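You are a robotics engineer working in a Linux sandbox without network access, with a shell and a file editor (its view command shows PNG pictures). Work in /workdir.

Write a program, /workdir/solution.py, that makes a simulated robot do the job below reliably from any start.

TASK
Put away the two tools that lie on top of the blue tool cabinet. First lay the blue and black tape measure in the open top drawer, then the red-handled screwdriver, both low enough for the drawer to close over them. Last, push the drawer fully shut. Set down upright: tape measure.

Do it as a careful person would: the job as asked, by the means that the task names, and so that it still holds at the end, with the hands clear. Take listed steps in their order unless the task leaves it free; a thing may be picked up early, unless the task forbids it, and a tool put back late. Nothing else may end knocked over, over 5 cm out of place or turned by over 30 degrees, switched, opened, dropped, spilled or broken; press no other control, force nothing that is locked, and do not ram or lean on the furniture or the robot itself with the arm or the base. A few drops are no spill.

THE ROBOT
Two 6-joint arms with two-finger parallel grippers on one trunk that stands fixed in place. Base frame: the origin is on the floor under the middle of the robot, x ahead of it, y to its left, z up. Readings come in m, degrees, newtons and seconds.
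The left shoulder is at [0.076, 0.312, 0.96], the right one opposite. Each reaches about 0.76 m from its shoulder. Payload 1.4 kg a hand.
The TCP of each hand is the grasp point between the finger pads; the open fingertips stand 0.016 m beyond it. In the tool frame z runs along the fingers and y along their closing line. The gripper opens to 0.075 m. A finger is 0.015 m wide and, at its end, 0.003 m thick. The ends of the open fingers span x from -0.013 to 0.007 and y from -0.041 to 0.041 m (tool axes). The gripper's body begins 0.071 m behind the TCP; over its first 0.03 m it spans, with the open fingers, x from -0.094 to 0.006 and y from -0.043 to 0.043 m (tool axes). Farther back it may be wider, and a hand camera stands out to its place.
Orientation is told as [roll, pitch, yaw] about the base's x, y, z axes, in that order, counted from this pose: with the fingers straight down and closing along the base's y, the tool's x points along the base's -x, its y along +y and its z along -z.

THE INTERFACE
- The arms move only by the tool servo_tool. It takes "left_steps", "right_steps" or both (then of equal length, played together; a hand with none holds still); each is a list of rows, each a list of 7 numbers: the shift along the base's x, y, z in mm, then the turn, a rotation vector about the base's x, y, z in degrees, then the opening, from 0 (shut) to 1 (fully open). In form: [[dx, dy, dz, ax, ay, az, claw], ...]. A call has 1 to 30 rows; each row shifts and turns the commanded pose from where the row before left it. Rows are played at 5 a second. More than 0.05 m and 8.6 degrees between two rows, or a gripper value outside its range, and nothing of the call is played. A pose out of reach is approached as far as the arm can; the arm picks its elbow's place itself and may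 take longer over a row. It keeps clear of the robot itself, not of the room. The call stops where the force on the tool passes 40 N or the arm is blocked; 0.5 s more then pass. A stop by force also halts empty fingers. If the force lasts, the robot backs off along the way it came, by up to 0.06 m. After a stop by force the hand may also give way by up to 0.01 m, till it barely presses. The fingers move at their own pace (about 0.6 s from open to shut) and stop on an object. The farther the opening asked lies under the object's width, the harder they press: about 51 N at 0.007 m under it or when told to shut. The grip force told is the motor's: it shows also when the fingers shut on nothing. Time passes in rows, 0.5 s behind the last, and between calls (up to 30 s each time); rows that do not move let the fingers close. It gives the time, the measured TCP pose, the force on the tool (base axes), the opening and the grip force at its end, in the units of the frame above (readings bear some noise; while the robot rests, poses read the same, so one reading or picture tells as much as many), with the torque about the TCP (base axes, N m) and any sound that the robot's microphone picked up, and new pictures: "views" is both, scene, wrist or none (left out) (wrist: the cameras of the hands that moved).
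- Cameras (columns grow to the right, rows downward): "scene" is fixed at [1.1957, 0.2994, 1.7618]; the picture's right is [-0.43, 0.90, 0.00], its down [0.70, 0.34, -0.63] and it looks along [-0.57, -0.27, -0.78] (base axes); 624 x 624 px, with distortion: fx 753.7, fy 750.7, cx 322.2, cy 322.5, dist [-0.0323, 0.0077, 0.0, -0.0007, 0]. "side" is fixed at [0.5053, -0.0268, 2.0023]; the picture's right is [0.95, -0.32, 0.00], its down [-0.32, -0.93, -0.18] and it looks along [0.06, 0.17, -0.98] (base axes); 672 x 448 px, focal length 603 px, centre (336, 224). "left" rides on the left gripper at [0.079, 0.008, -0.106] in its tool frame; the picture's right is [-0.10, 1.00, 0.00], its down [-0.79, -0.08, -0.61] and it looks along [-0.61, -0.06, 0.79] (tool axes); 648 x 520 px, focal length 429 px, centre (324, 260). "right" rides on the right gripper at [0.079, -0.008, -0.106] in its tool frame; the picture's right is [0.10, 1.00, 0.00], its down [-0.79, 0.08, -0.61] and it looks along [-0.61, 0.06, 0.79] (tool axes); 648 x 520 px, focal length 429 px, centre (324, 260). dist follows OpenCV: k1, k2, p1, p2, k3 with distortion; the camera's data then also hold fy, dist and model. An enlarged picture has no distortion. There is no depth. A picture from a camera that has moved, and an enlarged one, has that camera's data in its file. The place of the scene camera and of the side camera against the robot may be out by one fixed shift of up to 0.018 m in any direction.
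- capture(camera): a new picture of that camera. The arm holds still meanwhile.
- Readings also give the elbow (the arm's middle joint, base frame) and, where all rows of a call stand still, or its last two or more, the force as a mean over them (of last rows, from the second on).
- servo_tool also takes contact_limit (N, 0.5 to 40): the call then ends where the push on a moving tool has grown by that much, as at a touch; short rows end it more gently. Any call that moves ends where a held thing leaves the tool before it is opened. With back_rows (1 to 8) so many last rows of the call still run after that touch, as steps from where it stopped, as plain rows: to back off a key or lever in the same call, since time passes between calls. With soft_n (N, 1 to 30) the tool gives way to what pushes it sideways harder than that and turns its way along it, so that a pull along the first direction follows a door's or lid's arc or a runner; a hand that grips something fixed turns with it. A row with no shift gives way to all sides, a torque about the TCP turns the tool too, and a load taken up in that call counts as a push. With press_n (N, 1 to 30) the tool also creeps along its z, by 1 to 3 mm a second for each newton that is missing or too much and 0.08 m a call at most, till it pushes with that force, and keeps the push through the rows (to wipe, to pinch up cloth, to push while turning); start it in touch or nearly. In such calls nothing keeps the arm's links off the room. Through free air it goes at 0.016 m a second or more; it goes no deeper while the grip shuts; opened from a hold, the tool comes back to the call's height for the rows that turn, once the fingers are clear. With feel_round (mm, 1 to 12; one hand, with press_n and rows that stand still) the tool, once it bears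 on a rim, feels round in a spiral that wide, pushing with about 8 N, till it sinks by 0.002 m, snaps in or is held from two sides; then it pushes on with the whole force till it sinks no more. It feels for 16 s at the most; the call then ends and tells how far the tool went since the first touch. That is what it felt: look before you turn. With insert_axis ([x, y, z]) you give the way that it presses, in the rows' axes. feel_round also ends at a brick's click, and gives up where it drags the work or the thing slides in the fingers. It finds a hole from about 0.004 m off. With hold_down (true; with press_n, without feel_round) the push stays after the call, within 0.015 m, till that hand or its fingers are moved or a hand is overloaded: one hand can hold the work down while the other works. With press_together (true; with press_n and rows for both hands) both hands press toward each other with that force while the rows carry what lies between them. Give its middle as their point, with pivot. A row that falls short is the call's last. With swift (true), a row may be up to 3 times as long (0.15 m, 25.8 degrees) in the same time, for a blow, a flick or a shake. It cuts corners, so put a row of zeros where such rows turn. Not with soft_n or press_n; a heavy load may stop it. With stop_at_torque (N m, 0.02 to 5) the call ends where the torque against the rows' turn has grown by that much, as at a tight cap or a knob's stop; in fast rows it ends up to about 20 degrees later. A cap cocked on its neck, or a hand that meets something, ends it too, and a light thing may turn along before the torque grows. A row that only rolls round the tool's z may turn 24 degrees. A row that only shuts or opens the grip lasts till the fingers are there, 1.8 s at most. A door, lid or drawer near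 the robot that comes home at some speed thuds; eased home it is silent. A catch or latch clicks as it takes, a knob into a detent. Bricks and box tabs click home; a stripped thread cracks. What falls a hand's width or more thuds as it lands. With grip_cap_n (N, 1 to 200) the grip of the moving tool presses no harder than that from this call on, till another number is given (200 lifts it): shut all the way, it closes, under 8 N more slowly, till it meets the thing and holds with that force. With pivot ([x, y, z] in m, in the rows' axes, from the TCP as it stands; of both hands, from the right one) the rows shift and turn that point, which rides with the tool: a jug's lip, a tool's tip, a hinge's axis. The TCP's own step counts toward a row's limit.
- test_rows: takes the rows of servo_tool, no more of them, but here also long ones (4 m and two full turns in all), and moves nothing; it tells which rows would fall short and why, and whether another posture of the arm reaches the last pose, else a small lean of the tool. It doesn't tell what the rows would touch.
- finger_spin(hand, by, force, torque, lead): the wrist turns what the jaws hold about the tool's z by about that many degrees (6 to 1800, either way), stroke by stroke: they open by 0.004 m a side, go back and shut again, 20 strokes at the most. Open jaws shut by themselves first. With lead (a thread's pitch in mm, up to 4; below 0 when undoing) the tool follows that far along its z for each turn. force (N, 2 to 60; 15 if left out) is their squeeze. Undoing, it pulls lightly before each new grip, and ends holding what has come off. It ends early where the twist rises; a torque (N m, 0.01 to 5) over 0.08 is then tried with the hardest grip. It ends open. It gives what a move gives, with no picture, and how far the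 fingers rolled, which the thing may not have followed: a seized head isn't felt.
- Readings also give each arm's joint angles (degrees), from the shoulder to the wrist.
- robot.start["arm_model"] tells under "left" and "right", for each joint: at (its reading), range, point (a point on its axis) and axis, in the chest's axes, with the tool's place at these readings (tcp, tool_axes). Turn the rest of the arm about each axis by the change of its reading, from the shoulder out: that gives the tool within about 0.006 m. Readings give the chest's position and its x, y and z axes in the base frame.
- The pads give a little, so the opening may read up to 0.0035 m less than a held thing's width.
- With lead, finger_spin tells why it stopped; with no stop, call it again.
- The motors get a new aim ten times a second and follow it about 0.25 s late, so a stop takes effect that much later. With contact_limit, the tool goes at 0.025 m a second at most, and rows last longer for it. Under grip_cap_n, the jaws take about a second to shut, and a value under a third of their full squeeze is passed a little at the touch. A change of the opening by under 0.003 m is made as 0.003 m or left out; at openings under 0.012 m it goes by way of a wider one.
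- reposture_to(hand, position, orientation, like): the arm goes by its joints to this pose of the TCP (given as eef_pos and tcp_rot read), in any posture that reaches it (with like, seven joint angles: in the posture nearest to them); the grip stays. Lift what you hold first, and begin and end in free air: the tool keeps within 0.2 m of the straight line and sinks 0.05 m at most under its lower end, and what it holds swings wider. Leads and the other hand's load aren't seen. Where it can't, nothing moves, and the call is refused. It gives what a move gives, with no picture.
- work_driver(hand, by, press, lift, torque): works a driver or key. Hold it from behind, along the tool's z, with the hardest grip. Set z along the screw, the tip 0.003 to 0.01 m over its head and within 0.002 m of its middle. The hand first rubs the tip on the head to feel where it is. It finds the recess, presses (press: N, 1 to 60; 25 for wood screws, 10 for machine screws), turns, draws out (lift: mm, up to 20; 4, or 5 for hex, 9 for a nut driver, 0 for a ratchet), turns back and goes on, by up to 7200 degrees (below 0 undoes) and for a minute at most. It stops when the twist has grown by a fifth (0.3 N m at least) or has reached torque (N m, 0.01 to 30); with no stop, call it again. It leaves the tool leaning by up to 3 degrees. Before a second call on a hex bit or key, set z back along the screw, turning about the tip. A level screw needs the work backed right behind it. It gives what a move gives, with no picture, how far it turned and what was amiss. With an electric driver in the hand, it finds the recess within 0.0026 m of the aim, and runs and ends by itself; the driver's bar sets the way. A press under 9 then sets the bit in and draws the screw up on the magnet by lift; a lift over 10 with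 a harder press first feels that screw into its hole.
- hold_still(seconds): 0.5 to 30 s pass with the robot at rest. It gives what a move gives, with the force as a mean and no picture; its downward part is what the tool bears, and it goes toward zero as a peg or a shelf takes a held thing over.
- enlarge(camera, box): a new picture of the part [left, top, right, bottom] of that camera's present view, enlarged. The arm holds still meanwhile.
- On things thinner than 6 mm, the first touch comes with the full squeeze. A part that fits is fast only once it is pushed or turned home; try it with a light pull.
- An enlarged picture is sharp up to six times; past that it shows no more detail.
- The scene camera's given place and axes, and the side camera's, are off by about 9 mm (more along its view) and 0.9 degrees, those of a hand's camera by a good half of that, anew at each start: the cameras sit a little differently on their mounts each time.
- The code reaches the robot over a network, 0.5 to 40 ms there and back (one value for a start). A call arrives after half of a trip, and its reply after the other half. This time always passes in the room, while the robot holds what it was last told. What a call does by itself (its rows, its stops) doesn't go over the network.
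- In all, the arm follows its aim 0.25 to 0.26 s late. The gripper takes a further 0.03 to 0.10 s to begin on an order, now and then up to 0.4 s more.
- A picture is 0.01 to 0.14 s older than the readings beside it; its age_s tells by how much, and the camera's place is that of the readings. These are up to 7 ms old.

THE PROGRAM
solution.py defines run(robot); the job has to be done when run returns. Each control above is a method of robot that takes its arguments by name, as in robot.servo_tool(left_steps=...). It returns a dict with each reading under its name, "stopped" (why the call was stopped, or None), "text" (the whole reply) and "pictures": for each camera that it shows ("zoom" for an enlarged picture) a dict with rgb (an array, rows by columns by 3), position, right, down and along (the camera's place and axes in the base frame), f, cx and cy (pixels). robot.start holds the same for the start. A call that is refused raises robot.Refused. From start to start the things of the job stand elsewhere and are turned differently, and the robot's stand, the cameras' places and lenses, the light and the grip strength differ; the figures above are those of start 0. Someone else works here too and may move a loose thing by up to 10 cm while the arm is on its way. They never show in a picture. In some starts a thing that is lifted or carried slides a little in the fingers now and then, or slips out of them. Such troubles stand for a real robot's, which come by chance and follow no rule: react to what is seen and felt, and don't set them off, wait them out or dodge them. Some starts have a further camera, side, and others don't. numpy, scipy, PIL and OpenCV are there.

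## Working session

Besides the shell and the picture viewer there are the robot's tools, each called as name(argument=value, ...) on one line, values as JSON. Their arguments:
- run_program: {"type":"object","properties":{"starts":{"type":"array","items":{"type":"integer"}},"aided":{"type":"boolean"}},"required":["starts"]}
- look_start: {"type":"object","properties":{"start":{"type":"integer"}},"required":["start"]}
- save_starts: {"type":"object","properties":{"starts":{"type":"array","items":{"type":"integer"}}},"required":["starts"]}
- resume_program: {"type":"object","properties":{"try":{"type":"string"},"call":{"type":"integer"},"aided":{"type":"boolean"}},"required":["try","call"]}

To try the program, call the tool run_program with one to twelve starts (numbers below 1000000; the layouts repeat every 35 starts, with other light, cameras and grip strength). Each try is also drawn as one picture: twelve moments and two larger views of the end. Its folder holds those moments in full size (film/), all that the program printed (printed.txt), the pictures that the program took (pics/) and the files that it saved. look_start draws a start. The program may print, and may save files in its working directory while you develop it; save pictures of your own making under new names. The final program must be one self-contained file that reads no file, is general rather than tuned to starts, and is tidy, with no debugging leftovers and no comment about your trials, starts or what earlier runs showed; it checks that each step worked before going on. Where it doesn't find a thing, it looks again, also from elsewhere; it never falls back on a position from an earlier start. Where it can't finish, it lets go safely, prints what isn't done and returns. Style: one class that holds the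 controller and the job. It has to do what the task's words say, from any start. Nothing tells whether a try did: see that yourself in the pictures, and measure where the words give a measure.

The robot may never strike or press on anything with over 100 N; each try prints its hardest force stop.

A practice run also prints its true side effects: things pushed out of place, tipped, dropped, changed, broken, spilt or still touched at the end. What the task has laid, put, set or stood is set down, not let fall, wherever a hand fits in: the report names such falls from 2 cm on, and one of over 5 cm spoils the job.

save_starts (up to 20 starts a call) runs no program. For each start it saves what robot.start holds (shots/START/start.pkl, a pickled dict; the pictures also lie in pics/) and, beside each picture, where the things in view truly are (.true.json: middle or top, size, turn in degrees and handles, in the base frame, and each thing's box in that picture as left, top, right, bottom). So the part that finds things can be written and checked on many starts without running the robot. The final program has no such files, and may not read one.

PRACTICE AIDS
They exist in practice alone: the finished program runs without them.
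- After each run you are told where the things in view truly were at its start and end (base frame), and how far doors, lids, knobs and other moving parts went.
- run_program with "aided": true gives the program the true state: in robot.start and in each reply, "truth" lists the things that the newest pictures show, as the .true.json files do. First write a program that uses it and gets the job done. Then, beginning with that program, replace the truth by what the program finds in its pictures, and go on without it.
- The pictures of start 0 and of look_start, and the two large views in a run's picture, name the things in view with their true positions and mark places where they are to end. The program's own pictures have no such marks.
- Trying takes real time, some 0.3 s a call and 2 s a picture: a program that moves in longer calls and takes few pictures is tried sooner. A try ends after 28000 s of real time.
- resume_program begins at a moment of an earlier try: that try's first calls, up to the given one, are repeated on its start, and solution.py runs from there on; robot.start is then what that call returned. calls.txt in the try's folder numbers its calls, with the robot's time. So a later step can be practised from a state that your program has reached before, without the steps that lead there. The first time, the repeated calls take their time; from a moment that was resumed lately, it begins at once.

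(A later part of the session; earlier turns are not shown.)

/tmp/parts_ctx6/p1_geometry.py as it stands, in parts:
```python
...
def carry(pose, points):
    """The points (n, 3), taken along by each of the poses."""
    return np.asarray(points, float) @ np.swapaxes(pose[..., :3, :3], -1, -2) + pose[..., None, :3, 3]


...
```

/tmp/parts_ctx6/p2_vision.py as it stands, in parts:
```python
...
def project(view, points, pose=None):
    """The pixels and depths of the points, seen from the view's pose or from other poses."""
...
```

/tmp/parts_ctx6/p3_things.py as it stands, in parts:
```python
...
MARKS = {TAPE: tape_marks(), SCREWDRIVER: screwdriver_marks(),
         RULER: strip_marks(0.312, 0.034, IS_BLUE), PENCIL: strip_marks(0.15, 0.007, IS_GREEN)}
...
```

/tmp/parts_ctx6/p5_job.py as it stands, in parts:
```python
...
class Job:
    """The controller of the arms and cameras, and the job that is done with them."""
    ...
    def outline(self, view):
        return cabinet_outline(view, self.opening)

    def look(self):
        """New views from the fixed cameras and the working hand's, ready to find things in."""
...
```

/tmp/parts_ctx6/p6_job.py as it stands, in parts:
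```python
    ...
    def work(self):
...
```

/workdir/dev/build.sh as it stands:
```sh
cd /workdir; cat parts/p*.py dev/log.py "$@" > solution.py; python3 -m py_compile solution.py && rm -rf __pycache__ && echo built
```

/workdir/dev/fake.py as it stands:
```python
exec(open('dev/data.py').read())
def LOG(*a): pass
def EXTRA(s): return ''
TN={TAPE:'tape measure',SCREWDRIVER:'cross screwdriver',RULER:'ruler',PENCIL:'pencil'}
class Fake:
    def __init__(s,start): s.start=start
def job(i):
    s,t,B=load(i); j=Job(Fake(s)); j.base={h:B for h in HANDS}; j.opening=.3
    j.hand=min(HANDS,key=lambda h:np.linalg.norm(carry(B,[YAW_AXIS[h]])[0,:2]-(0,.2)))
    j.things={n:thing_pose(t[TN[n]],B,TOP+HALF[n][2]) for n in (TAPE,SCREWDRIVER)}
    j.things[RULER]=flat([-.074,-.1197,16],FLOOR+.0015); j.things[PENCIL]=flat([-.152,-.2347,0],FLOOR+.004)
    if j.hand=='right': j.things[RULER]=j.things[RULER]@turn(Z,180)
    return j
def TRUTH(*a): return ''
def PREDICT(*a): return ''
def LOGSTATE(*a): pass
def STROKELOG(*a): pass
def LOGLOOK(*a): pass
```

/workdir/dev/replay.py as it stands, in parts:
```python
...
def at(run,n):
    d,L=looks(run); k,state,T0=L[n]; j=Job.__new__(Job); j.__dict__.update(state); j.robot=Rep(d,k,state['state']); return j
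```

```bash
cd /workdir; cat parts/p2_vision.py
```

```text
# ---------------------------------------------------------------- pictures

def view_of(picture):
    """A picture with its lens, its given pose in the base frame and maps of how blue and red it is."""
    pose = shift(*picture['position'])
    axes = np.array([picture['right'], picture['down'], picture['along']], float).T
    pose[:3, :3] = Rotation.from_matrix(axes).as_matrix()
    rgb = cv2.GaussianBlur(picture['rgb'].astype(np.float32), (0, 0), 0.6)
    some = rgb[::4, ::4].reshape(-1, 3) + 1
    greys = some[(np.ptp(some, axis=1) < 0.25 * some.max(1)) & (some.max(1) < 245)]
    if len(greys):
        rgb /= np.median(greys / greys.mean(1, keepdims=True), axis=0)
    red, green, blue = np.moveaxis(rgb, -1, 0)
    return {'given': pose, 'pose': pose, 'rgb': rgb,
            'focal': np.array([picture['f'], picture.get('fy', picture['f'])], float),
            'centre': np.array([picture['cx'], picture['cy']], float),
            'lens': np.array(picture.get('dist', np.zeros(5)), float),
            'blue': (blue - red) / (blue + red + 20),
            'red': (red - np.maximum(green, blue)) / (red + green + 20),
            'hidden': np.zeros(red.shape, np.uint8)}


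def project(view, points, pose=None):
    """The pixels and depths of the points, seen from the view's pose or from other poses."""
    local = carry(inverse(view['pose'] if pose is None else pose), points)
    depth = local[..., 2]
    x, y = np.clip(np.moveaxis(local[..., :2], -1, 0) / np.maximum(depth, 0.01), -3, 3)
    k1, k2, p1, p2, k3 = view['lens']
    r2 = x * x + y * y
    gain = 1 + r2 * (k1 + r2 * (k2 + r2 * k3))
    bent = np.stack([x * gain + 2 * p1 * x * y + p2 * (r2 + 2 * x * x),
                     y * gain + 2 * p2 * x * y + p1 * (r2 + 2 * y * y)], -1)
    return bent * view['focal'] + view['centre'], depth


def rays(view, pixels):
    """The directions of the pixels (n, 2), each one unit deep."""
    plain = (np.asarray(pixels, float) - view['centre']) / view['focal']
    if view['lens'].any() and len(plain):
        plain = cv2.undistortPoints(plain[:, None], np.eye(3), view['lens'])[:, 0]
    return np.c_[plain, np.ones(len(plain))] @ view['pose'][:3, :3].T


def on_plane(view, pixels, height):
    """Where the pixels' rays meet a level plane; far away for those that do not."""
    origin, direction = view['pose'][:3, 3], rays(view, pixels)
    depth = (height - origin[2]) / np.where(np.abs(direction[:, 2]) < 1e-6, 1e-6, direction[:, 2])
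    return origin + direction * np.where(depth > 0, depth, 99)[:, None]


def sample(image, pixels, outside=0.0):
    """The image's values at the pixels (..., 2)."""
    listed = np.asarray(pixels, np.float32).reshape(-1, 2)
    padded = np.pad(listed, ((0, 1000 - len(listed) % 1000), (0, 0))).reshape(-1, 1000, 2)
    values = cv2.remap(image, padded, None, cv2.INTER_LINEAR, borderValue=(outside,) * 4)
    return values.reshape((-1,) + image.shape[2:])[:len(listed)].reshape(np.shape(pixels)[:-1] + image.shape[2:])


def first_hits(origin, directions, boxes):
    """For each ray, the first box that it meets and the depth there (infinite for none)."""
    scale = 1 / np.where(np.abs(directions) < 1e-9, 1e-9, directions)[:, None]
    one, other = (boxes[:, 0] - origin) * scale, (boxes[:, 1] - origin) * scale
    enter, leave = np.minimum(one, other).max(2), np.maximum(one, other).min(2)
    enter = np.where((enter < leave) & (enter > 0), enter, np.inf)
    return enter.argmin(1), enter.min(1)


def cover(view, parts, slack=0.0):
    """Marks what the parts, each a group of spheres, hide in the view."""
    ring = np.stack([np.cos(np.arange(8) * np.pi / 4), np.sin(np.arange(8) * np.pi / 4)], 1)
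    for spheres in parts:
        pixels, depth = project(view, spheres[:, :3])
        ahead = depth > spheres[:, 3] + 0.012
        if ahead.any():
            radius = (spheres[ahead, 3] + slack) * view['focal'][0] / depth[ahead]
            outline = (pixels[ahead, None] + radius[:, None, None] * ring).reshape(-1, 2)
            cv2.fillConvexPoly(view['hidden'], cv2.convexHull(outline.round().astype(np.int32)), 1)


def in_picture(view, points, pose=None):
    """Which of the points the view has in its picture, clear of the robot."""
    pixels, depth = project(view, points, pose)
    return (depth > 0.03) & (sample(view['hidden'], pixels, 1) == 0)


def climb(rate, starts, spread, random):
    """Random search for the numbers that rate best: from several unlike starts, in ever smaller steps."""
    ranked, best = starts[np.argsort(-rate(starts))], []
    while len(ranked) and len(best) < 24:
        best.append(ranked[0])
        ranked = ranked[np.abs((ranked - ranked[0]) / spread).max(1) > 2]
    best = np.array(best)
    for shrink in np.geomspace(1, 0.05, 10):
        steps = random.normal(size=(len(best), 300 // len(best), len(spread))) * spread * shrink
        steps[:, 0] = 0
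        trials = best[:, None] + steps
        ratings = rate(trials.reshape(-1, len(spread))).reshape(len(best), -1)
        order = np.argsort(-ratings.max(1))[:max(1, int(24 * shrink))]
        best = trials[order, ratings.argmax(1)[order]]
    return best[0]


# ---------------------------------------------------------------- outlines

def across(view, points, directions):
    """The points' pixels and depths, and the picture's unit normals to the directions there."""
    pixels, depth = project(view, points)
    along = project(view, points + 1e-3 * directions)[0] - pixels
    return pixels, depth, along[:, ::-1] * [1, -1] / (np.linalg.norm(along, axis=1)[:, None] + 1e-12)


def cabinet_outline(view, opening):
    """Points on the cabinet's edges where the view has blue on one side only, and normals leaving the blue."""
    boxes, looks = cabinet_boxes(opening)
    points, directions = [], []
    for low, high in boxes[[0, 1, 2, 3, 4, 5, 11, 12, 15, 16]]:
        for axis, first, second in zip(*grid(range(3), (0, 1), (0, 1))):
            count = int((high - low)[axis] / (0.004 if axis == Y and high[Y] < 0 else 0.012))
            share = np.zeros((count, 3))
            share[:, axis] = (np.arange(count) + 0.5) / max(count, 1)
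            share[:, (axis + 1) % 3], share[:, (axis + 2) % 3] = first, second
            points.append(low + share * (high - low))
            directions.append(np.tile(np.eye(3)[axis], (count, 1)))
    points, directions = np.vstack(points), np.vstack(directions)
    _, single = np.unique(points.round(4), axis=0, return_index=True)
    points, directions = points[single], directions[single]
    origin, (pixels, depth) = view['pose'][:3, 3], project(view, points)
    seen = ((points[:, 2] > FLOOR) & (depth > 0.04) & (np.abs(pixels / view['centre'] - 1).max(1) < 1.3)
            & ((1 - first_hits(origin, points - origin, boxes)[1]) * depth < 0.005))
    points = points[seen]
    pixels, depth, normals = across(view, points, directions[seen])
    sides, misses = [], []
    for side in (-0.3, 0.3):
        box, hit = first_hits(origin, rays(view, pixels + side * normals), boxes)
        sides.append(np.where(np.isfinite(hit), looks[box], OTHER))
        misses.append(np.abs(hit - depth))
    edge = (sides[0] + sides[1] == BLUE) & (np.minimum(*misses) < 0.01)
    return points[edge], (normals * np.where(sides[0] == BLUE, 1, -1)[:, None])[edge]


def find_edges(view, points, normals, reach):
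    """Looks up to reach pixels along the normals for where the blue ends: the pixels, and which were found."""
    pixels, _ = project(view, points)
    steps = np.arange(-reach - 1.5, reach + 1.6, 0.5)
    beside = np.array([-2, 0, 2])[:, None] * (normals[:, ::-1] * [1, -1])[:, None, None]
    profile = sample(view['blue'], pixels[:, None, None] + steps[:, None, None] * normals[:, None, None] + beside,
                     np.nan).mean(2)
    fall = np.nan_to_num(profile[:, :-4] - profile[:, 4:])
    before, here, after, steps = fall[:, :-2], fall[:, 1:-1], fall[:, 2:], steps[3:-3]
    peaks = np.where((here >= before) & (here > after), here, 0)
    best = np.arange(len(points)), (np.minimum(peaks, 0.2) * np.exp(-0.5 * (steps / reach) ** 2)).argmax(1)
    fraction = (before - after)[best] / ((before - 2 * here + after)[best] - 1e-9)
    offsets = steps[best[1]] + 0.25 * np.clip(fraction, -1, 1)
    return pixels + offsets[:, None] * normals, peaks[best] > 0.06


def edge_errors(view, edges, pose):
    """How far, in pixels, the model's points lie from the edges found for them, seen from that pose."""
    points, pixels, normals = edges
    return ((project(view, points, pose)[0] - pixels) * normals).sum(-1)


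def softened(errors, scale):
    """Errors whose squares grow ever more slowly beyond the scale, so that outliers count for little."""
    return np.sign(errors) * np.sqrt(np.log1p((errors / scale) ** 2))


def edge_strength(view, outline, poses, blur):
    """For each pose of the view, about how many of the outline's points lie on an edge of the blue."""
    if blur not in view:
        view[blur] = np.where(view['hidden'], np.nan, cv2.GaussianBlur(view['blue'], (0, 0), blur))
    points, normals = outline
    pixels, _ = project(view, points, poses)
    inner, outer = (sample(view[blur], pixels + side * (blur + 1) * normals, np.nan) for side in (-1, 1))
    return np.clip(np.nan_to_num(inner - outer) / (0.25 / np.sqrt(blur + 1)), -0.5, 1).sum(-1)


def align(view, outline, expected, pivot, spread, random):
    """Searches for the view's pose that puts the outline on the picture's edges.

    Spread is how far it may well be from the expected pose: three angles about the pivot, three lengths."""
    scale = np.r_[np.radians(spread[:3]), spread[3:]]

    def posed(steps):
        return shift(*pivot) @ nudge(steps * scale) @ shift(*-pivot) @ expected

    best, view['pose'] = np.zeros(6), expected
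    for blur, width in ((5, 1.3), (2.5, 0.4), (1, 0.15)):
        lines = [values[::2] for values in outline(view)]
        best = climb(lambda steps: edge_strength(view, lines, posed(steps), blur) - 0.7 * (steps ** 2).sum(1),
                     best + width * random.normal(size=(int(1500 * width), 6)), np.full(6, 0.4 * width), random)
        view['pose'] = posed(best)


def match_edges(view, outline, reach):
    """Notes in the view the picture's edges near the outline, and how much of the outline lies on one."""
    points, normals = outline(view)
    seen = in_picture(view, points)
    pixels, found = find_edges(view, points, normals, reach)
    view['edges'] = tuple(values[found & seen] for values in (points, pixels, normals))
    view['count'] = int((np.abs(edge_errors(view, view['edges'], view['pose'])) < 2).sum())
    view['share'] = view['count'] / (seen.sum() + 3)


def register(view, outline, reaches, expected, spread):
    """Refines the view's pose on the outline; spread is as for align, with the angles about the camera."""
    scale = np.r_[np.radians(spread[:3]), spread[3:], 0.4]
    step = np.r_[difference(view['pose'], expected), 0]

    def errors(trial, reach):
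        misses = edge_errors(view, view['edges'], advance(expected, trial[:6])) + trial[6]
        return np.r_[0.4 * softened(misses, max(0.8, reach / 3)), trial / scale]

    for reach in reaches:
        match_edges(view, outline, reach)
        step = least_squares(errors, step, x_scale=scale, max_nfev=25, args=(reach,)).x
        view['pose'] = advance(expected, step[:6])
    match_edges(view, outline, 2)


def cabinet_guesses(view, count):
    """Likely poses of the robot in the cabinet's frame, from the blue rim and drawer front seen from above."""
    cell, half, shape = 0.01, 64, (360, 320)
    plan = np.array([-1.2, -1.8]) + cell * np.indices(shape)[::-1].reshape(2, -1).T

    def from_above(height):
        pixels, depth = project(view, np.c_[plan, np.full(len(plan), height)], view['given'])
        seen = (depth > 0.1) & (np.abs((pixels - view['centre']) / view['focal']).max(1) < 1)
        blue = np.clip((sample(cv2.dilate(view['blue'], np.ones((5, 5))), pixels) - 0.08) / 0.12, 0, 1) * seen
        return cv2.dilate(blue.reshape(shape), np.ones((2, 2)))

    def drawn(heading, lines, size):
        pattern = np.zeros((2 * size + 1, 2 * size + 1), np.float32)
        for corners, weight in lines:
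            points = carry(turn(Z, heading), [(x, y, 0) for x, y in corners])[:, :2] / cell + size
            cv2.polylines(pattern, [points.round().astype(np.int32)], False, weight)
        return pattern

    def frame(inset):
        a, front, back = HALF_WIDTH - inset, inset, DEPTH - inset
        return [(-a, front), (a, front), (a, back), (-a, back), (-a, front)]

    rim_map, front_map, found = from_above(RIM), from_above(0.925), []
    for heading in np.arange(0, 360, 2.5):
        rim = drawn(heading, [(frame(0.005), 1), (frame(0.045), -1)], half)
        front = drawn(heading, [([(-0.3, -0.26), (0.3, -0.26)], 1), ([(-0.3, -0.2), (0.3, -0.2)], -1)], half)
        slide = drawn(heading, [([(0, -0.11), (0, 0.11)], 1)], 12).astype(np.uint8)
        score = cv2.filter2D(rim_map, -1, rim) + cv2.dilate(cv2.filter2D(front_map, -1, front), slide)
        before = (plan @ turn(Z, heading)[:2, 1] > -DEPTH / 2).reshape(shape)
        found.append(((score * before).max(), *plan[(score * before).argmax()], heading))
    guesses = []
    for _, *place in sorted(found, reverse=True):
        if all(abs(wrap(place[2] - other[2])) > 10 for other in guesses):
            guesses.append(place)
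    return inverse(flat(guesses[:count]))


def drawer_opening(views):
    """How far the open drawer stands out, from the outline of its blue front."""
    openings, votes = np.arange(0.08, DRAWER_TRAVEL + 0.01, 0.001), 0
    for view in views:
        points, normals = cabinet_outline(view, 0.25)
        front = points[:, 1] < -0.1
        votes += edge_strength(view, (points[front], normals[front]), shift(0, openings - 0.25, 0) @ view['pose'], 1)
    return openings[votes.argmax()]


def fit_cabinet(views, base, random):
    """Fits the fixed views to the cabinet, from a guess at the robot's pose; gives their agreement and the opening."""
    def rim(view):
        points, normals = cabinet_outline(view, 0.25)
        return points[points[:, 1] > -0.1], normals[points[:, 1] > -0.1]

    def whole(view):
        return cabinet_outline(view, opening)

    middle = np.array([0, 0.1, TOP])
    for view in views:
        align(view, rim, base @ view['given'], middle, (0.5, 0.5, 1.5, 0.05, 0.03, 0.012), random)
    opening = drawer_opening(views)
    for view in views:
        align(view, whole, view['pose'], middle, (0.4, 0.4, 0.4, 0.008, 0.005, 0.012), random)
        register(view, whole, (5, 3, 2), base @ view['given'], (0.5, 0.5, 3, 0.08, 0.08, 0.008))
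    return sum(view['count'] * (1 - 0.4 / (view['share'] + 0.01)) for view in views), drawer_opening(views)
```

save_starts(starts=[351,3502,35003,350004,700005,999956,7007,1058,14009,70010])

```text
shots/351: start.pkl, pics/000_scene.true.json, pics/000_right.true.json, pics/000_left.true.json, pics/000_side.true.json
shots/3502: start.pkl, pics/000_scene.true.json, pics/000_right.true.json, pics/000_left.true.json, pics/000_side.true.json
shots/35003: start.pkl, pics/000_scene.true.json, pics/000_right.true.json, pics/000_left.true.json, pics/000_side.true.json
shots/350004: start.pkl, pics/000_scene.true.json, pics/000_right.true.json, pics/000_left.true.json, pics/000_side.true.json
shots/700005: start.pkl, pics/000_scene.true.json, pics/000_right.true.json, pics/000_left.true.json, pics/000_side.true.json
shots/999956: start.pkl, pics/000_scene.true.json, pics/000_right.true.json, pics/000_left.true.json, pics/000_side.true.json
shots/7007: start.pkl, pics/000_scene.true.json, pics/000_right.true.json, pics/000_left.true.json, pics/000_side.true.json
shots/1058: start.pkl, pics/000_scene.true.json, pics/000_right.true.json, pics/000_left.true.json, pics/000_side.true.json
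shots/14009: start.pkl, pics/000_scene.true.json, pics/000_right.true.json, pics/000_left.true.json, pics/000_side.true.json
shots/70010: start.pkl, pics/000_scene.true.json, pics/000_right.true.json, pics/000_left.true.json, pics/000_side.true.json
```

```bash
cd /workdir; cat > dev/x_noside.py <<'E'
class NoSide:
    def __init__(s,r):
        s.r=r; s.start=dict(r.start); s.start['pictures']={k:v for k,v in r.start['pictures'].items() if k!='side'}
    def __getattr__(s,k): return getattr(s.r,k)
def run(robot):
    Job(NoSide(robot)).work()
E
bash dev/build.sh dev/x_noside.py; cat dev/x_drop.py dev/x_drop1.py
```

```text
built
# fault injection: opens the fingers at a random row of the carry
class Dropper(Job):
    budget=None
    def play(self,path,steer=True,**options):
        if self.held in DROP and self.budget is not None:
            if self.budget<len(path):
                k=self.budget; self.budget=None; name=self.held; r=self.robot
                class R:
                    def servo_tool(s,**kw):
                        key=[x for x in kw if x.endswith('_steps')][0]
                        rows=[list(x) for x in kw[key]]
                        for x in rows[max(len(rows)-2,0):]: x[6]=0.7
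                        kw[key]=rows; return r.servo_tool(**kw)
                if k>25: Job.play(self,path[:k-20],False); path=path[k-20:]; k=20
                self.held=None; self.robot=R()
                try: Job.play(self,path[:k+2],False)
                finally: self.robot=r
                self.fallen[name]=self.tool()@self.in_hand; self.set_fingers(0); LOG('DROPPED',name,self.tool()[:3,3].round(3))
                raise Setback(f'the {name} has been dropped')
            self.budget-=len(path)
        return Job.play(self,path,steer,**options)
DROP=[TAPE]
def run(robot):
    j=Dropper(robot); j.get_ready(); rnd=np.random.default_rng(int(1e6*abs(j.base[j.hand][0,3])))
    for k in range(5):
        try:
            j.survey(TAPE); p=j.things[TAPE]; t=_SEEN['tape measure']; print('tape at',p[:3,3].round(2),'up %.2f'%p[2,2],'true tilt',t['tilt'],'ease %.1f'%j.grasps(TAPE)[2].max(initial=-9))
            if p[2,2]<.9 or not len(j.grasps(TAPE)[2]): return
            j.budget=int(rnd.integers(4,18) if k<2 else rnd.integers(12,34)); j.pick(TAPE); j.set_down(j.plan_berth); return
        except Setback as e: print(' ',str(e)[-8:],j.tool()[:3,3].round(2),end=' ')
```

run_program(starts=[351,3502,35003,350004,700005,1058], aided=true)

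```text
start 351: the program ran to its end; ended at 166 s after 121 calls; force stops 0; side effects: none; picture: runs/027_start351/film.png
truly, at the start (base frame, m): tape measure middle [0.095, 0.688, 0.993], turned 162.0 degrees; top tool cabinet drawer inside top [0.388, 0.672, 0.852], turned 45.0 degrees; cross screwdriver middle [0.042, 0.883, 0.975], turned 57.0 degrees; top tool cabinet drawer middle [0.452, 0.609, 0.872], slid to 0.3 (shut 0.0, open 0.375); pencil middle [0.393, 0.454, 0.856], turned 45.0 degrees; ruler middle [0.366, 0.59, 0.854], turned 61.0 degrees
truly, at the end (base frame, m): tape measure middle [0.293, 0.839, 0.886], turned 35.0 degrees; cross screwdriver middle [0.136, 0.698, 0.867], turned 60.0 degrees; top tool cabinet drawer middle [0.24, 0.821, 0.872], slid to -0.0 (shut 0.0, open 0.375); pencil middle [0.18, 0.667, 0.856], turned 45.0 degrees; ruler middle [0.153, 0.803, 0.854], turned 61.0 degrees; second tool cabinet drawer middle [0.24, 0.821, 0.779], slid to 0.0 (shut 0.0, open 0.375); third tool cabinet drawer middle [0.24, 0.821, 0.685], slid to 0.0 (shut 0.0, open 0.375)
truly, parts that move: top tool cabinet drawer slides from 0 (shut) to 375 (open) mm: 300 at the start, -0 to 300 on the way, -0 at the end; second tool cabinet drawer slides from 0 (shut) to 375 (open) mm: 0 at the start, 0 to 0 on the way, 0 at the end; third tool cabinet drawer slides from 0 (shut) to 375 (open) mm: 0 at the start, 0 to 0 on the way, 0 at the end; fourth tool cabinet drawer slides from 0 (shut) to 375 (open) mm: 0 at the start, 0 to 0 on the way, 0 at the end
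Both tools are in the drawer, and it is shut.

start 3502: the program ran to its end; ended at 321 s after 263 calls; force stops 0; side effects: none; picture: runs/027_start3502/film.png
truly, at the start (base frame, m): tape measure middle [0.694, -0.645, 0.993], turned -19.0 degrees; top tool cabinet drawer inside top [0.6, -0.351, 0.852], turned -180.0 degrees; cross screwdriver middle [0.445, -0.637, 0.975], turned 91.0 degrees; top tool cabinet drawer middle [0.6, -0.261, 0.872], slid to 0.3 (shut 0.0, open 0.375); ruler middle [0.674, -0.308, 0.854], turned -164.0 degrees; pencil middle [0.752, -0.193, 0.856], turned -180.0 degrees
truly, at the end (base frame, m): tape measure middle [0.454, -0.517, 0.886], turned 49.0 degrees; cross screwdriver middle [0.57, -0.563, 0.867], turned -175.0 degrees; top tool cabinet drawer middle [0.6, -0.561, 0.872], slid to -0.0 (shut 0.0, open 0.375); pencil middle [0.752, -0.495, 0.856], turned -180.0 degrees; second tool cabinet drawer middle [0.6, -0.561, 0.779], slid to 0.0 (shut 0.0, open 0.375); ruler middle [0.676, -0.612, 0.854], turned -165.0 degrees; third tool cabinet drawer middle [0.6, -0.561, 0.685], slid to 0.0 (shut 0.0, open 0.375)
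truly, parts that move: top tool cabinet drawer slides from 0 (shut) to 375 (open) mm: 300 at the start, -0 to 300 on the way, -0 at the end; second tool cabinet drawer slides from 0 (shut) to 375 (open) mm: 0 at the start, 0 to 0 on the way, 0 at the end; third tool cabinet drawer slides from 0 (shut) to 375 (open) mm: 0 at the start, 0 to 0 on the way, 0 at the end
Trying again, as the screwdriver has slipped out of the fingers.
Both tools are in the drawer, and it is shut.

start 35003: the program ran to its end; ended at 337 s after 265 calls; force stops 0; side effects: none; picture: runs/027_start35003/film.png
truly, at the start (base frame, m): tape measure middle [0.37, 0.512, 0.993], turned 151.0 degrees; top tool cabinet drawer inside top [0.6, 0.351, 0.852], turned 0.0 degrees; cross screwdriver middle [0.584, 0.567, 0.975], turned -153.0 degrees; top tool cabinet drawer middle [0.6, 0.261, 0.872], slid to 0.3 (shut 0.0, open 0.375); hex key middle [0.426, 0.455, 0.855], turned 5.0 degrees
truly, at the end (base frame, m): tape measure middle [0.597, 0.552, 0.886], turned -159.0 degrees; cross screwdriver middle [0.463, 0.623, 0.86], turned -156.0 degrees; top tool cabinet drawer middle [0.6, 0.561, 0.872], slid to 0.0 (shut 0.0, open 0.375); pencil middle [0.448, 0.494, 0.856], turned 0.0 degrees; ruler middle [0.537, 0.602, 0.854], turned 17.0 degrees; second tool cabinet drawer middle [0.6, 0.561, 0.779], slid to 0.0 (shut 0.0, open 0.375); third tool cabinet drawer middle [0.6, 0.561, 0.685], slid to 0.0 (shut 0.0, open 0.375)
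truly, parts that move: top tool cabinet drawer slides from 0 (shut) to 375 (open) mm: 300 at the start, 0 to 300 on the way, 0 at the end; second tool cabinet drawer slides from 0 (shut) to 375 (open) mm: 0 at the start, 0 to 0 on the way, 0 at the end; third tool cabinet drawer slides from 0 (shut) to 375 (open) mm: 0 at the start, 0 to 0 on the way, 0 at the end
Trying again, as the screwdriver has slipped out of the fingers.
Both tools are in the drawer, and it is shut.

start 350004: the program ran to its end; ended at 313 s after 221 calls; force stops 0; side effects: none; picture: runs/027_start350004/film.png
truly, at the start (base frame, m): tape measure middle [0.496, 0.275, 0.993], turned -176.0 degrees; top tool cabinet drawer inside top [0.65, 0.101, 0.852], turned 0.0 degrees; cross screwdriver middle [0.65, 0.445, 0.975], turned -103.0 degrees; top tool cabinet drawer middle [0.65, 0.011, 0.872], slid to 0.3 (shut 0.0, open 0.375); pencil middle [0.498, -0.057, 0.856], turned 0.0 degrees; hex key middle [0.476, 0.205, 0.855], turned 5.0 degrees; ruler middle [0.576, 0.058, 0.854], turned 16.0 degrees
truly, at the end (base frame, m): tape measure middle [0.446, 0.412, 0.886], turned 180.0 degrees; cross screwdriver middle [0.493, 0.324, 0.87], turned 166.0 degrees; top tool cabinet drawer middle [0.65, 0.311, 0.872], slid to -0.0 (shut 0.0, open 0.375); pencil middle [0.498, 0.245, 0.856], turned 0.0 degrees; ruler middle [0.581, 0.355, 0.854], turned 18.0 degrees; second tool cabinet drawer middle [0.65, 0.311, 0.779], slid to 0.0 (shut 0.0, open 0.375); third tool cabinet drawer middle [0.65, 0.311, 0.685], slid to 0.0 (shut 0.0, open 0.375)
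truly, parts that move: top tool cabinet drawer slides from 0 (shut) to 375 (open) mm: 300 at the start, -0 to 300.1 on the way, -0 at the end; second tool cabinet drawer slides from 0 (shut) to 375 (open) mm: 0 at the start, 0 to 0 on the way, 0 at the end; third tool cabinet drawer slides from 0 (shut) to 375 (open) mm: 0 at the start, 0 to 0 on the way, 0 at the end; fourth tool cabinet drawer slides from 0 (shut) to 375 (open) mm: 0 at the start, 0 to 0 on the way, 0 at the end
Both tools are in the drawer, and it is shut.

start 700005: the program ran to its end; ended at 180 s after 167 calls; force stops 0; side effects: ruler was pushed out of place; picture: runs/027_start700005/film.png
truly, at the start (base frame, m): tape measure middle [0.54, 0.226, 0.993], turned -118.0 degrees; top tool cabinet drawer inside top [0.602, -0.105, 0.852], turned -45.0 degrees; cross screwdriver middle [0.735, 0.127, 0.975], turned -4.0 degrees; top tool cabinet drawer middle [0.538, -0.169, 0.872], slid to 0.3 (shut 0.0, open 0.375); pencil middle [0.383, -0.11, 0.856], turned -45.0 degrees; hex key middle [0.552, 0.091, 0.855], turned -40.0 degrees; ruler middle [0.519, -0.083, 0.854], turned -29.0 degrees
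truly, at the end (base frame, m): tape measure middle [0.465, 0.051, 0.886], turned 141.0 degrees; top tool cabinet drawer inside top [0.603, -0.105, 0.852], turned -45.0 degrees; cross screwdriver middle [0.735, 0.127, 0.975], turned -4.0 degrees; top tool cabinet drawer middle [0.539, -0.168, 0.872], slid to 0.2988 (shut 0.0, open 0.375); ruler middle [0.554, -0.042, 0.854], turned -28.0 degrees; hex key middle [0.553, 0.091, 0.855], turned -40.0 degrees; pencil middle [0.384, -0.109, 0.856], turned -45.0 degrees
truly, parts that move: top tool cabinet drawer slides from 0 (shut) to 375 (open) mm: 300 at the start, 298.7 to 300 on the way, 298.8 at the end; fourth tool cabinet drawer slides from 0 (shut) to 375 (open) mm: 0 at the start, 0 to 0 on the way, 0 at the end
Trying again, as the fingers have missed the ruler.
Trying again, as the fingers have missed the ruler.
Trying again, as the ruler cannot be grasped where it lies.
Trying again, as the ruler cannot be grasped where it lies.
Trying again, as the ruler cannot be grasped where it lies.
Trying again, as the fingers have missed the ruler.
Trying again, as the fingers have missed the ruler.
Stopped, as the ruler cannot be grasped where it lies. Not done: put the screwdriver away, shut the drawer.

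start 1058: the program ran to its end; ended at 497 s after 386 calls; force stops 0; side effects: none; picture: runs/027_start1058/film.png
truly, at the start (base frame, m): tape measure middle [0.8, 0.24, 0.993], turned -162.0 degrees; top tool cabinet drawer inside top [0.672, 0.036, 0.852], turned -45.0 degrees; cross screwdriver middle [0.97, 0.051, 0.975], turned 84.0 degrees; top tool cabinet drawer middle [0.609, -0.027, 0.872], slid to 0.3 (shut 0.0, open 0.375); pencil middle [0.454, 0.032, 0.856], turned -45.0 degrees; hex key middle [0.623, 0.232, 0.855], turned -40.0 degrees; ruler middle [0.59, 0.058, 0.854], turned -29.0 degrees
truly, at the end (base frame, m): tape measure middle [0.808, 0.187, 0.886], turned 145.0 degrees; cross screwdriver middle [0.766, 0.333, 0.867], turned -46.0 degrees; top tool cabinet drawer middle [0.821, 0.185, 0.872], slid to -0.0 (shut 0.0, open 0.375); pencil middle [0.667, 0.245, 0.856], turned -45.0 degrees; ruler middle [0.804, 0.271, 0.854], turned -33.0 degrees; second tool cabinet drawer middle [0.821, 0.185, 0.779], slid to 0.0 (shut 0.0, open 0.375); third tool cabinet drawer middle [0.821, 0.185, 0.685], slid to 0.0 (shut 0.0, open 0.375); hex key middle [0.836, 0.445, 0.855], turned -40.0 degrees
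truly, parts that move: top tool cabinet drawer slides from 0 (shut) to 375 (open) mm: 300 at the start, -0 to 300 on the way, -0 at the end; second tool cabinet drawer slides from 0 (shut) to 375 (open) mm: 0 at the start, 0 to 0 on the way, 0 at the end; third tool cabinet drawer slides from 0 (shut) to 375 (open) mm: 0 at the start, 0 to 0 on the way, 0 at the end; fourth tool cabinet drawer slides from 0 (shut) to 375 (open) mm: 0 at the start, 0 to 0 on the way, 0 at the end
Both tools are in the drawer, and it is shut.
```

```bash
cd /workdir; python3 dev/show.py 027_start700005 1 | cut -c1-210 | head -90
```

```text
runs/027_start700005
0 cabinet 208 0.2980000000000002 [(0.99)]
43 adjust [0.98 0.92 0.69 0.98 0.94 0.96 0.74] [0.8 -0.2 -0.9 -4.4 -10.5 0.2 0.2 0.4 -0.4 0.8 0.1 0 -0.3 0 0 -0.8 -1.1 6.2 3.1]
43 spot ruler True 7028 0.65 [-0.076 -0.124 15.246 0.852 0 -0] TRUE [-0.074 -0.124 0.854] yaw 16 tilt 0 f0.8520 | e [-1 0 -1] yaw -1
43 spot tape True 297 0.74 [-0.28 0.11 -67.403 0.96 0 -0] TRUE [-0.278 0.109 0.993] yaw -73 tilt 1 f0.9600 | e [-2 1 1] yaw 6
43 spot sd True 880 0.86 [-0.071 0.174 39.331 0.96 0 -0] TRUE [-0.07 0.177 0.975] yaw 41 tilt 0 f0.9600 | e [-1 -3 1] yaw -2
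43 stow tape True False 0.61
51 spot tape True 650 0.74 [-0.286 0.118 -68.285 0.96 0 0] TRUE [-0.278 0.109 0.993] yaw -73 tilt 1 f0.9600 | e [-8 9 1] yaw 5
59 picked tape TRUE [-0.281 0.109 0.994] yaw -84 tilt 0 f0.9600 | e [-5 9 -0] yaw 1
62 berth 17.22 [-0.21 -0.073 180] pivot 0.0
 level True
68 spot ruler True 4391 0.78 [-0.071 -0.167 23.319 0.894 14.194 7.18] TRUE [-0.074 -0.124 0.854] yaw 16 tilt 0 f0.8520 | e [4 -42 82] yaw 7
68 berth 20.32 [-0.21 -0.073 180] pivot 0.0
81 touch 0.0283 lag 0.0219 [8.8 1.8 28.3]
86 spot ruler True 4652 0.81 [-0.071 -0.162 22.786 0.886 13.209 12.152] TRUE [-0.074 -0.124 0.854] yaw 16 tilt 0 f0.8520 | e [3 -38 73] yaw 7
86 spot tape True 559 0.88 [-0.21 -0.073 -177.366 0.852 0 -0] TRUE [-0.206 -0.073 0.886] yaw 179 tilt 1 f0.8520 | e [-3 -1 -0] yaw 4
86 stow tape False True 1.62
86 stow sd True False -1.37
86 spot ruler True 4763 0.8 [-0.072 -0.153 21.405 0.875 10.633 20.277] TRUE [-0.074 -0.124 0.854] yaw 16 tilt 0 f0.8520 | e [2 -29 57] yaw 5
93 spot ruler True 6184 0.7 [-0.102 -0.136 15.928 0.868 1.487 0.387] TRUE [-0.074 -0.124 0.854] yaw 16 tilt 0 f0.8520 | e [-28 -12 19] yaw -0
93 spot tape True 154 0.7 [-0.218 -0.101 -5.233 0.852 0 0] TRUE [-0.206 -0.073 0.886] yaw 179 tilt 1 f0.8520 | e [-11 -29 -0] yaw -4
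97 spot ruler True 6665 0.69 [-0.09 -0.126 15.612 0.85 -0.01 11.188] TRUE [-0.074 -0.124 0.854] yaw 16 tilt 0 f0.8520 | e [-16 -2 1] yaw -0
97 spot tape True 1566 0.8 [-0.21 -0.076 177.292 0.852 0 -0] TRUE [-0.206 -0.073 0.886] yaw 179 tilt 1 f0.8520 | e [-3 -4 -0] yaw -2
105 touch 0.0046 lag 0.0134 [5.4 0 4.6]
110 SETBACK the fingers have missed the ruler
110 spot ruler True 6312 0.75 [-0.076 -0.111 10.539 0.85 2.154 6.196] TRUE [-0.076 -0.109 0.854] yaw 10 tilt 0 f0.8520 | e [0 -2 5] yaw 1
110 stow sd True False -1.37
122 touch 0.0067 lag 0.0133 [6.1 -0.7 6.7]
127 SETBACK the fingers have missed the ruler
127 spot ruler True 6803 0.77 [-0.084 -0.1 6.937 0.848 -0.211 15.622] TRUE [-0.077 -0.102 0.854] yaw 7 tilt 0 f0.8520 | e [-7 2 1] yaw -0
127 stow sd True False -1.37
130 SETBACK the ruler cannot be grasped where it lies
130 stow sd True False -1.16
136 spot ruler True 7338 0.78 [-0.079 -0.101 7.101 0.851 -0.029 2.821] TRUE [-0.077 -0.102 0.854] yaw 7 tilt 0 f0.8520 | e [-2 1 -1] yaw 0
136 spot tape True 464 1.25 [-0.209 -0.074 -176.124 0.852 0 -0] TRUE [-0.206 -0.072 0.886] yaw 179 tilt 1 f0.8520 | e [-4 -3 -0] yaw 5
136 SETBACK the ruler cannot be grasped where it lies
136 stow sd True False -1.16
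139 SETBACK the ruler cannot be grasped where it lies
139 spot tape True 489 1.21 [-0.211 -0.074 176.933 0.852 0 -0] TRUE [-0.206 -0.072 0.886] yaw 179 tilt 1 f0.8520 | e [-5 -2 -0] yaw -2
139 stow sd True False -1.16
152 touch 0.0038 lag 0.0114 [4.5 0.1 3.8]
157 SETBACK the fingers have missed the ruler
157 spot ruler True 6573 0.73 [-0.079 -0.084 10.118 0.848 -1.068 7.123] TRUE [-0.076 -0.087 0.854] yaw 10 tilt 0 f0.8520 | e [-3 3 1] yaw 0
157 spot tape True 482 1.22 [-0.213 -0.07 -171.212 0.852 0 -0] TRUE [-0.206 -0.07 0.886] yaw -178 tilt 1 f0.8520 | e [-6 0 -0] yaw 7
157 stow sd True False -1.16
170 touch 0.0061 lag 0.0154 [5.1 1.2 6.1]
175 SETBACK the fingers have missed the ruler
175 spot ruler True 6483 0.74 [-0.081 -0.071 16.397 0.85 0.078 12.486] TRUE [-0.078 -0.07 0.854] yaw 17 tilt 0 f0.8520 | e [-2 0 2] yaw -1
175 stow sd True False -1.16
178 SETBACK the ruler cannot be grasped where it lies
```

```bash
cd /workdir; python3 dev/show.py 027_start700005 2 | grep -E "calib|look |adjust|looknr" | cut -c1-150 | head -50; cat dev/t_view.py dev/replay.py
```

```text
11 calib [4 -16 65 81 87 16] 0.98 308
16 calib [12 -16 95 42 114 -82] 0.97 293
24 calib [10 -19 107 56 41 91] 0.89 224
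30 calib [36 -20 95 71 136 -5] 0.99 277
34 calib [-8 -10 79 62 73 -76] 0.96 259
40 calib [46 -11 100 38 109 95] 0.99 306
43 calib [59 25 50 79 106 56] 0.9 178
43 adjust [0.98 0.92 0.69 0.98 0.94 0.96 0.74] [0.8 -0.2 -0.9 -4.4 -10.5 0.2 0.2 0.4 -0.4 0.8 0.1 0 -0.3 0 0 -0.8 -1.1 6.2 3.1]
 looknr 0
43 look 0.9 178 [0 0 0 0.3 -0.1 -0.5]
 looknr 1
51 look 0.49 84 [-0.3 -0.1 0 -2 -0.3 -0.2]
 looknr 2
68 look 0.84 125 [-0.3 0.4 0 -0.3 0.6 -0.3]
 looknr 3
86 look 0.85 143 [-0.3 0.2 -0.1 -0.3 -1.3 -0.5]
 looknr 4
86 look 0.86 143 [-0.3 0.3 -0.1 -0.3 -1.2 -0.3]
 looknr 5
86 look 0.86 143 [-0.3 0.3 -0.1 -0.3 -1.2 -0.3]
 looknr 6
93 look 0.85 132 [0.1 0.1 -0.2 0.2 -1.5 0.4]
 looknr 7
97 look 0.79 95 [0 0.2 0 0 -0.6 -2.9]
 looknr 8
110 look 0.67 46 [-0.1 0.2 0 0 0.1 -1.8]
 looknr 9
110 look 0.65 45 [-0.1 0.2 0 0 0.1 -1.7]
 looknr 10
115 look 0.31 18 [0 0 -0.1 0.3 -1 -0.5]
 looknr 11
127 look 0.4 23 [0 0.1 -0.2 0.3 -1.2 -1.2]
 looknr 12
127 look 0.53 30 [0 0.1 -0.2 0.3 -1.3 -1]
 looknr 13
130 look 0.61 35 [-0.1 0.1 -0.2 0.3 -1.3 -1.2]
 looknr 14
130 look 0.49 28 [0 0.1 -0.1 0.3 -1.2 -1]
 looknr 15
136 look 0.84 77 [-0.2 0.1 0 -0.2 -0.4 -2]
 looknr 16
136 look 0.82 74 [-0.2 0.1 0 -0.1 -0.9 -1.9]
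 looknr 17
136 look 0.82 74 [-0.2 0.1 0 -0.1 -0.9 -1.9]
 looknr 18
139 look 0.82 78 [-0.2 0.1 0 -0.1 -1.1 -1.9]
 looknr 19
139 look 0.84 80 [-0.2 0.1 0 -0.1 -1.1 -1.9]
 looknr 20
144 look 0.15 9 [0 0.1 0 0 0.3 -1.4]
exec(open('dev/replay.py').read())
import sys
def LOG(*a): pass
def draw(j,views,name,pose,out,crop=True):
    ims=[]
    for v in views:
        im=np.clip(v['rgb'],0,255).astype(np.uint8)[:,:,::-1].copy()
        P=MARKS[name]; px,_=project(v,carry(pose,P[:,:3])); c=px.mean(0).astype(int); r=int(max(60,np.abs(px-c).max()+20))
        col=(v['colours'][...,int(P[0,6])]*255).astype(np.uint8); col=np.dstack([col,col,np.maximum(col,v['hidden']*90)])
        row=[]
        for k,a in enumerate((im,col)):
            M=np.array([[160/r,0,160-c[0]*160/r],[0,160/r,160-c[1]*160/r]]); b=cv2.warpAffine(a,M,(320,320))
            if k:
                for p,m in zip(px,P): cv2.circle(b,tuple((M@np.r_[p,1]).astype(int).tolist()),1,(0,255,0) if m[7] else (255,0,0),-1)
            row.append(b)
        ims.append(np.vstack(row)); print(np.ravel(evidence([v],name,pose[None])).round())
    cv2.imwrite(out,np.hstack(ims))
if __name__=='__main__':
    j=at(sys.argv[1],int(sys.argv[2])); name={'sd':SCREWDRIVER,'tape':TAPE,'ruler':RULER}[sys.argv[3]]
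    views=j.look()
    if j.held==name: j.inspect(views); pose=j.tool()@j.in_hand
    else: print(j.spot(views,name)); pose=j.things[name]
    draw(j,views,name,pose,'view/v.png')
exec(open('dev/fake.py').read())
import os
def LOG(*a): print(*a)
class Rep:
    def __init__(s,d,k,state):
        s.files=sorted((f for f in glob.glob(d+'/pics/*.png') if not os.path.basename(f).startswith('000_')),key=lambda f:int(os.path.basename(f).split('_')[0])); s.k=k; s.start=state
    def capture(s,camera):
        f=s.files[s.k]; s.k+=1; assert f.endswith(camera+'.png'),(f,camera)
        p=json.load(open(f[:-4]+'.json')); p['rgb']=cv2.imread(f)[:,:,::-1].copy(); return {'pictures':{camera:p}}
def looks(run):
    d=sorted(glob.glob(f'runs/*{run}'))[-1]; return d,pickle.load(open(d+'/looks.pkl','rb'))
def at(run,n):
    d,L=looks(run); k,state,T0=L[n]; j=Job.__new__(Job); j.__dict__.update(state); j.robot=Rep(d,k,state['state']); return j
```

```bash
cd /workdir; export OMP_NUM_THREADS=1 OPENBLAS_NUM_THREADS=1; for d in runs/02[1257]*; do echo -n "${d#runs/} "; grep -m1 '^adjust' $d/log.txt | sed 's/  */ /g; s/adjust//' | cut -c1-150 | tr -d '\n'; grep '^look ' $d/log.txt | awk '{s+=$2;n++; if($2<0.6)b++} END{printf " | %.2f %d/%d\n", s/n,b,n}'; done
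cat > dev/t_outl.py <<'E'
exec(open('dev/replay.py').read())
import sys
def LOG(*a): pass
ims=[]
for n in sys.argv[2:]:
    j=at(sys.argv[1],int(n)); v=j.look()[-1]; im=np.clip(v['rgb'],0,255).astype(np.uint8)[:,:,::-1].copy()
    pts,_=j.outline(v)
    for p in project(v,pts)[0]: cv2.circle(im,tuple(p.round().astype(int).tolist()),1,(0,255,255),-1)
    for name,pose in j.things.items():
        m=MARKS[name]
        for p in project(v,carry(pose,m[m[:,7]>0,:3]))[0]: cv2.circle(im,tuple(p.round().astype(int).tolist()),1,(0,255,0),-1)
    ims.append(im)
cv2.imwrite('view/v.png',np.hstack(ims))
E
python3 dev/t_outl.py 027_start700005 1 2
```

```text
021_start18  [0.89 0.95 0.94 0.97 0.96 0.97 0.82] [ 0.7 -0.1 0.5 26.8 17. 1.7 -0.1 0.3 0.6 1.6 -1.6 3.3 0.1 -0.1 -0.2 2.8 -8.1 -4.3 3.4] | 0.83 1/13
021_start19  [0.92 0.93 0.96 0.92 0.8 0.98 0.97] [ 0.7 -0.4 0.1 -0.9 7.6 4.5 -0.1 0.2 0.6 0.7 0.9 -0.5 -0.4 -0.1 -0. -1.2 -2.7 -13.6 0. ] | 0.87 1/22
021_start3  [0.94 0.74 0.97 0.9 0.97 0.97 0.88] [ 0.1 -0.4 0.9 -8.4 22.8 2. -0.2 0. -0.4 -4.8 -3. -0.9 -0.1 0.1 0.1 -0.3 -0.4 -8.2 3.7] | 0.69 8/30
021_start4  [0.83 0.72 0.96 0.89 0.9 0.96 0.93] [ 0.2 -0.7 0.1 13.4 -4.8 6.8 -0. 0.8 0.6 3.1 -0.5 0.4 -0.6 0. 0.1 -2.8 -3.7 -7.7 0.6] | 0.83 2/23
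021_start5  [0.98 0.98 0.94 0.96 0.97 0.89 0.97] [ 0.5 -0.7 0.6 -4.1 -1.8 4.4 -0.1 0.3 0.3 0.3 0.2 0.3 -0.7 0.3 0.1 3.3 0.3 -13.2 0. ] | 0.67 8/20
021_start6  [0.96 0.9 0.7 0.98 0.98 0.95 0.94] [ -0.1 -0.7 -0.2 26.3 2.3 2.5 0.1 0.6 0.5 3.4 1. 2. -0.6 0.3 0.3 -1.9 3.1 -14.2 2.9] | 0.75 3/10
021_start7  [0.87 0.93 0.83 0.89 0.87 0.93 0.98] [ 0.1 -0.5 0.2 -12.2 6.8 6.9 -0. 0.8 -0.1 -2.2 -0.6 2.6 -0.3 0.4 0.3 1.2 -4.1 -3. 2.5] | 0.49 4/8
022_start37  [0.87 0.73 0.94 0.89 0.98 0.98 0.97] [ -0.2 0.8 -0.5 -11.3 4.3 5.3 -0.1 0.4 1. -1.7 -0.8 -1. -0.2 0.2 0.3 -4.7 0.3 -7.8 4.4] | 0.70 10/35
022_start38  [0.98 0.96 0.98 0.98 0.98 0.98 0.91] [ 0.3 0.4 1.1 -22. -4.7 -0.3 -0.2 0.6 -1. -5.1 -2.9 -0.8 0.2 0.1 0. 2.9 -2.7 -7.2 0. ] | 0.83 5/22
022_start39  [0.94 0.79 0.94 0.9 0.91 0.95 0.93] [-0.1 -0.9 0.3 14.9 3.1 4.7 -0.1 1.2 -0.7 4. -0.5 0. -0.2 0.1 0.1 -0.3 -5.4 -3.3 1.7] | 0.90 0/20
022_start42  [0.87 0.85 0.98 0.7 0.92 0.83 0.96] [ 0.1 -0.7 0.4 -6.3 -0.6 2.8 -0.1 1. -1.5 -1.3 -0.6 2.6 -0.1 0.7 0.4 3.7 0.3 -1. 4.4] | 0.85 0/7
022_start43  [0.97 0.87 0.86 0.85 0.99 0.94 0.9 ] [ 0.6 -0.9 0.1 19.7 -0.1 6.8 0. 0.8 -0.5 0.8 1.1 -2.1 -0.5 0.1 0.1 -0.2 1.9 -0.2 -1.7] | 0.57 18/46
022_start44  [0.79 0.95 0.87 0.87 0.82 0.8 0.97] [-0.3 -1. -0.3 11.2 1.4 8.6 0. 1.2 -0. 2.6 0.1 -1.6 0.1 0.2 0.2 -1.4 2. -8.3 -0.2] | 0.84 2/24
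022_start45  [0.91 0.99 0.98 0.94 0.99 0.98 0.99] [ 0.4 -1. -0. 9. 10.4 3.9 -0. 0.5 -0.7 -0.9 0.6 -0.6 0.2 0.2 0.3 -1.8 -3.1 -1.8 0.1] | 0.72 9/38
022_start50  [0.91 0.89 0.92 0.91 0.98 0.98 0.94] [ 0.5 -0.8 -0.1 4.8 -5.9 3.4 0.1 0.9 -0.6 -0.9 2.6 1.8 -0.8 0.4 0.2 0.4 -0.7 10.2 1.6] | 0.81 8/44
025_start70  [0.89 0.73 0.98 0.87 0.87 0.79 0.91] [ 0.3 -0.9 0.6 -11.7 -1.3 3.1 -0.1 1.4 -2. 1.1 -0.8 -1.9 -0.6 -0.1 -0.1 3.3 -2.9 2. -0.9] | 0.81 1/22
025_start71  [0.96 0.96 0.95 0.96 0.92 0.92 0.97] [-0.8 -0.7 -0.1 -4.5 23. 2.3 -0.1 0.5 0.7 -2. -1.2 2.8 -0.2 -0.2 -0.2 0.2 0.4 -4.4 1.6] | 0.75 1/8
025_start81  [0.98 0.99 0.98 0.94 0.85 0.89 0.91] [ 0.7 0.2 -0.1 3.2 -3.3 -1.2 0. 0.3 0.2 2.5 -0.7 -3.9 0.2 -0.2 -0.2 6. 3. -10.4 1.8] | 0.72 13/69
025_start83  [0.78 0.91 0.83 0.9 0.69 0.88 0.84] [ -1. -0.3 -0.4 19. -13.4 -2.8 0.1 0.7 0.2 4.5 0.6 2. -0.6 -0. -0.1 0.9 3. -8.6 0.5] | 0.77 5/24
025_start85  [0.95 0.89 0.84 0.9 0.98 0.96 0.97] [ 0.3 -0.8 -0.2 12.3 -21. 4.8 0.1 0.5 -0.3 -0.7 2.8 1.6 -0.7 0.2 0.1 0.4 5.1 3.5 -2.2] | 0.62 16/42
025_start86  [0.95 0.94 0.88 0.95 0.95 0.86 0.89] [-0.4 -0.4 1. 16.4 2.9 1.5 -0.2 0.4 0.3 3.3 -0.2 -4.7 -0. -0.3 -0.3 3.7 -2.9 -2.3 -1.2] | 0.73 4/24
027_start1058  [0.95 0.97 0.98 0.78 0.75 0.9 0.87] [ 0.8 -0.9 -0.5 6.9 12.5 6.6 0. 0.8 0. 0.5 1. -2.1 -0.2 0.2 0.2 0.6 0.3 -13.9 -0.8] | 0.75 8/44
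027_start350004  [0.97 0.89 0.98 0.96 0.93 0.85 0.97] [ 0.1 -0.8 0.2 17.9 -3.2 1.2 -0. 1. -0.2 3.6 -0.6 0. -0.1 0.1 0. 3. 1.3 -0.3 -3. ] | 0.82 2/20
027_start35003  [0.97 0.95 0.87 0.74 0.6 0.98 0.86] [ 0.1 -0. 2.3 -29.7 -18.1 0.2 -0.3 -0.2 -0.1 -5.5 -2.9 -1.2 -0.8 -0.8 -0.6 0.4 -4.1 -4.8 3.8] | 0.77 1/29
027_start3502  [0.94 0.97 0.94 0.94 0.93 0.94 0.83] [ 0. 0.2 0.3 9.9 15.5 0.5 -0. 0.1 0.5 -1.1 -0.6 0.4 0.1 0.2 0.1 3.2 2.1 -2.7 -2. ] | 0.75 4/27
027_start351  [0.87 0.95 0.99 0.92 0.92 0.91 0.98] [ -0.5 -0.3 -0.1 -15.4 16.3 -1.2 -0. 0.1 1. -2. -1.3 3.2 -0.5 0.1 0.1 -1.7 3.6 -15.8 -0.7] | 0.82 1/9
027_start700005  [0.98 0.92 0.69 0.98 0.94 0.96 0.74] [ 0.8 -0.2 -0.9 -4.4 -10.5 0.2 0.2 0.4 -0.4 0.8 0.1 0. -0.3 -0. -0. -0.8 -1.1 6.2 3.1] | 0.66 9/26
```

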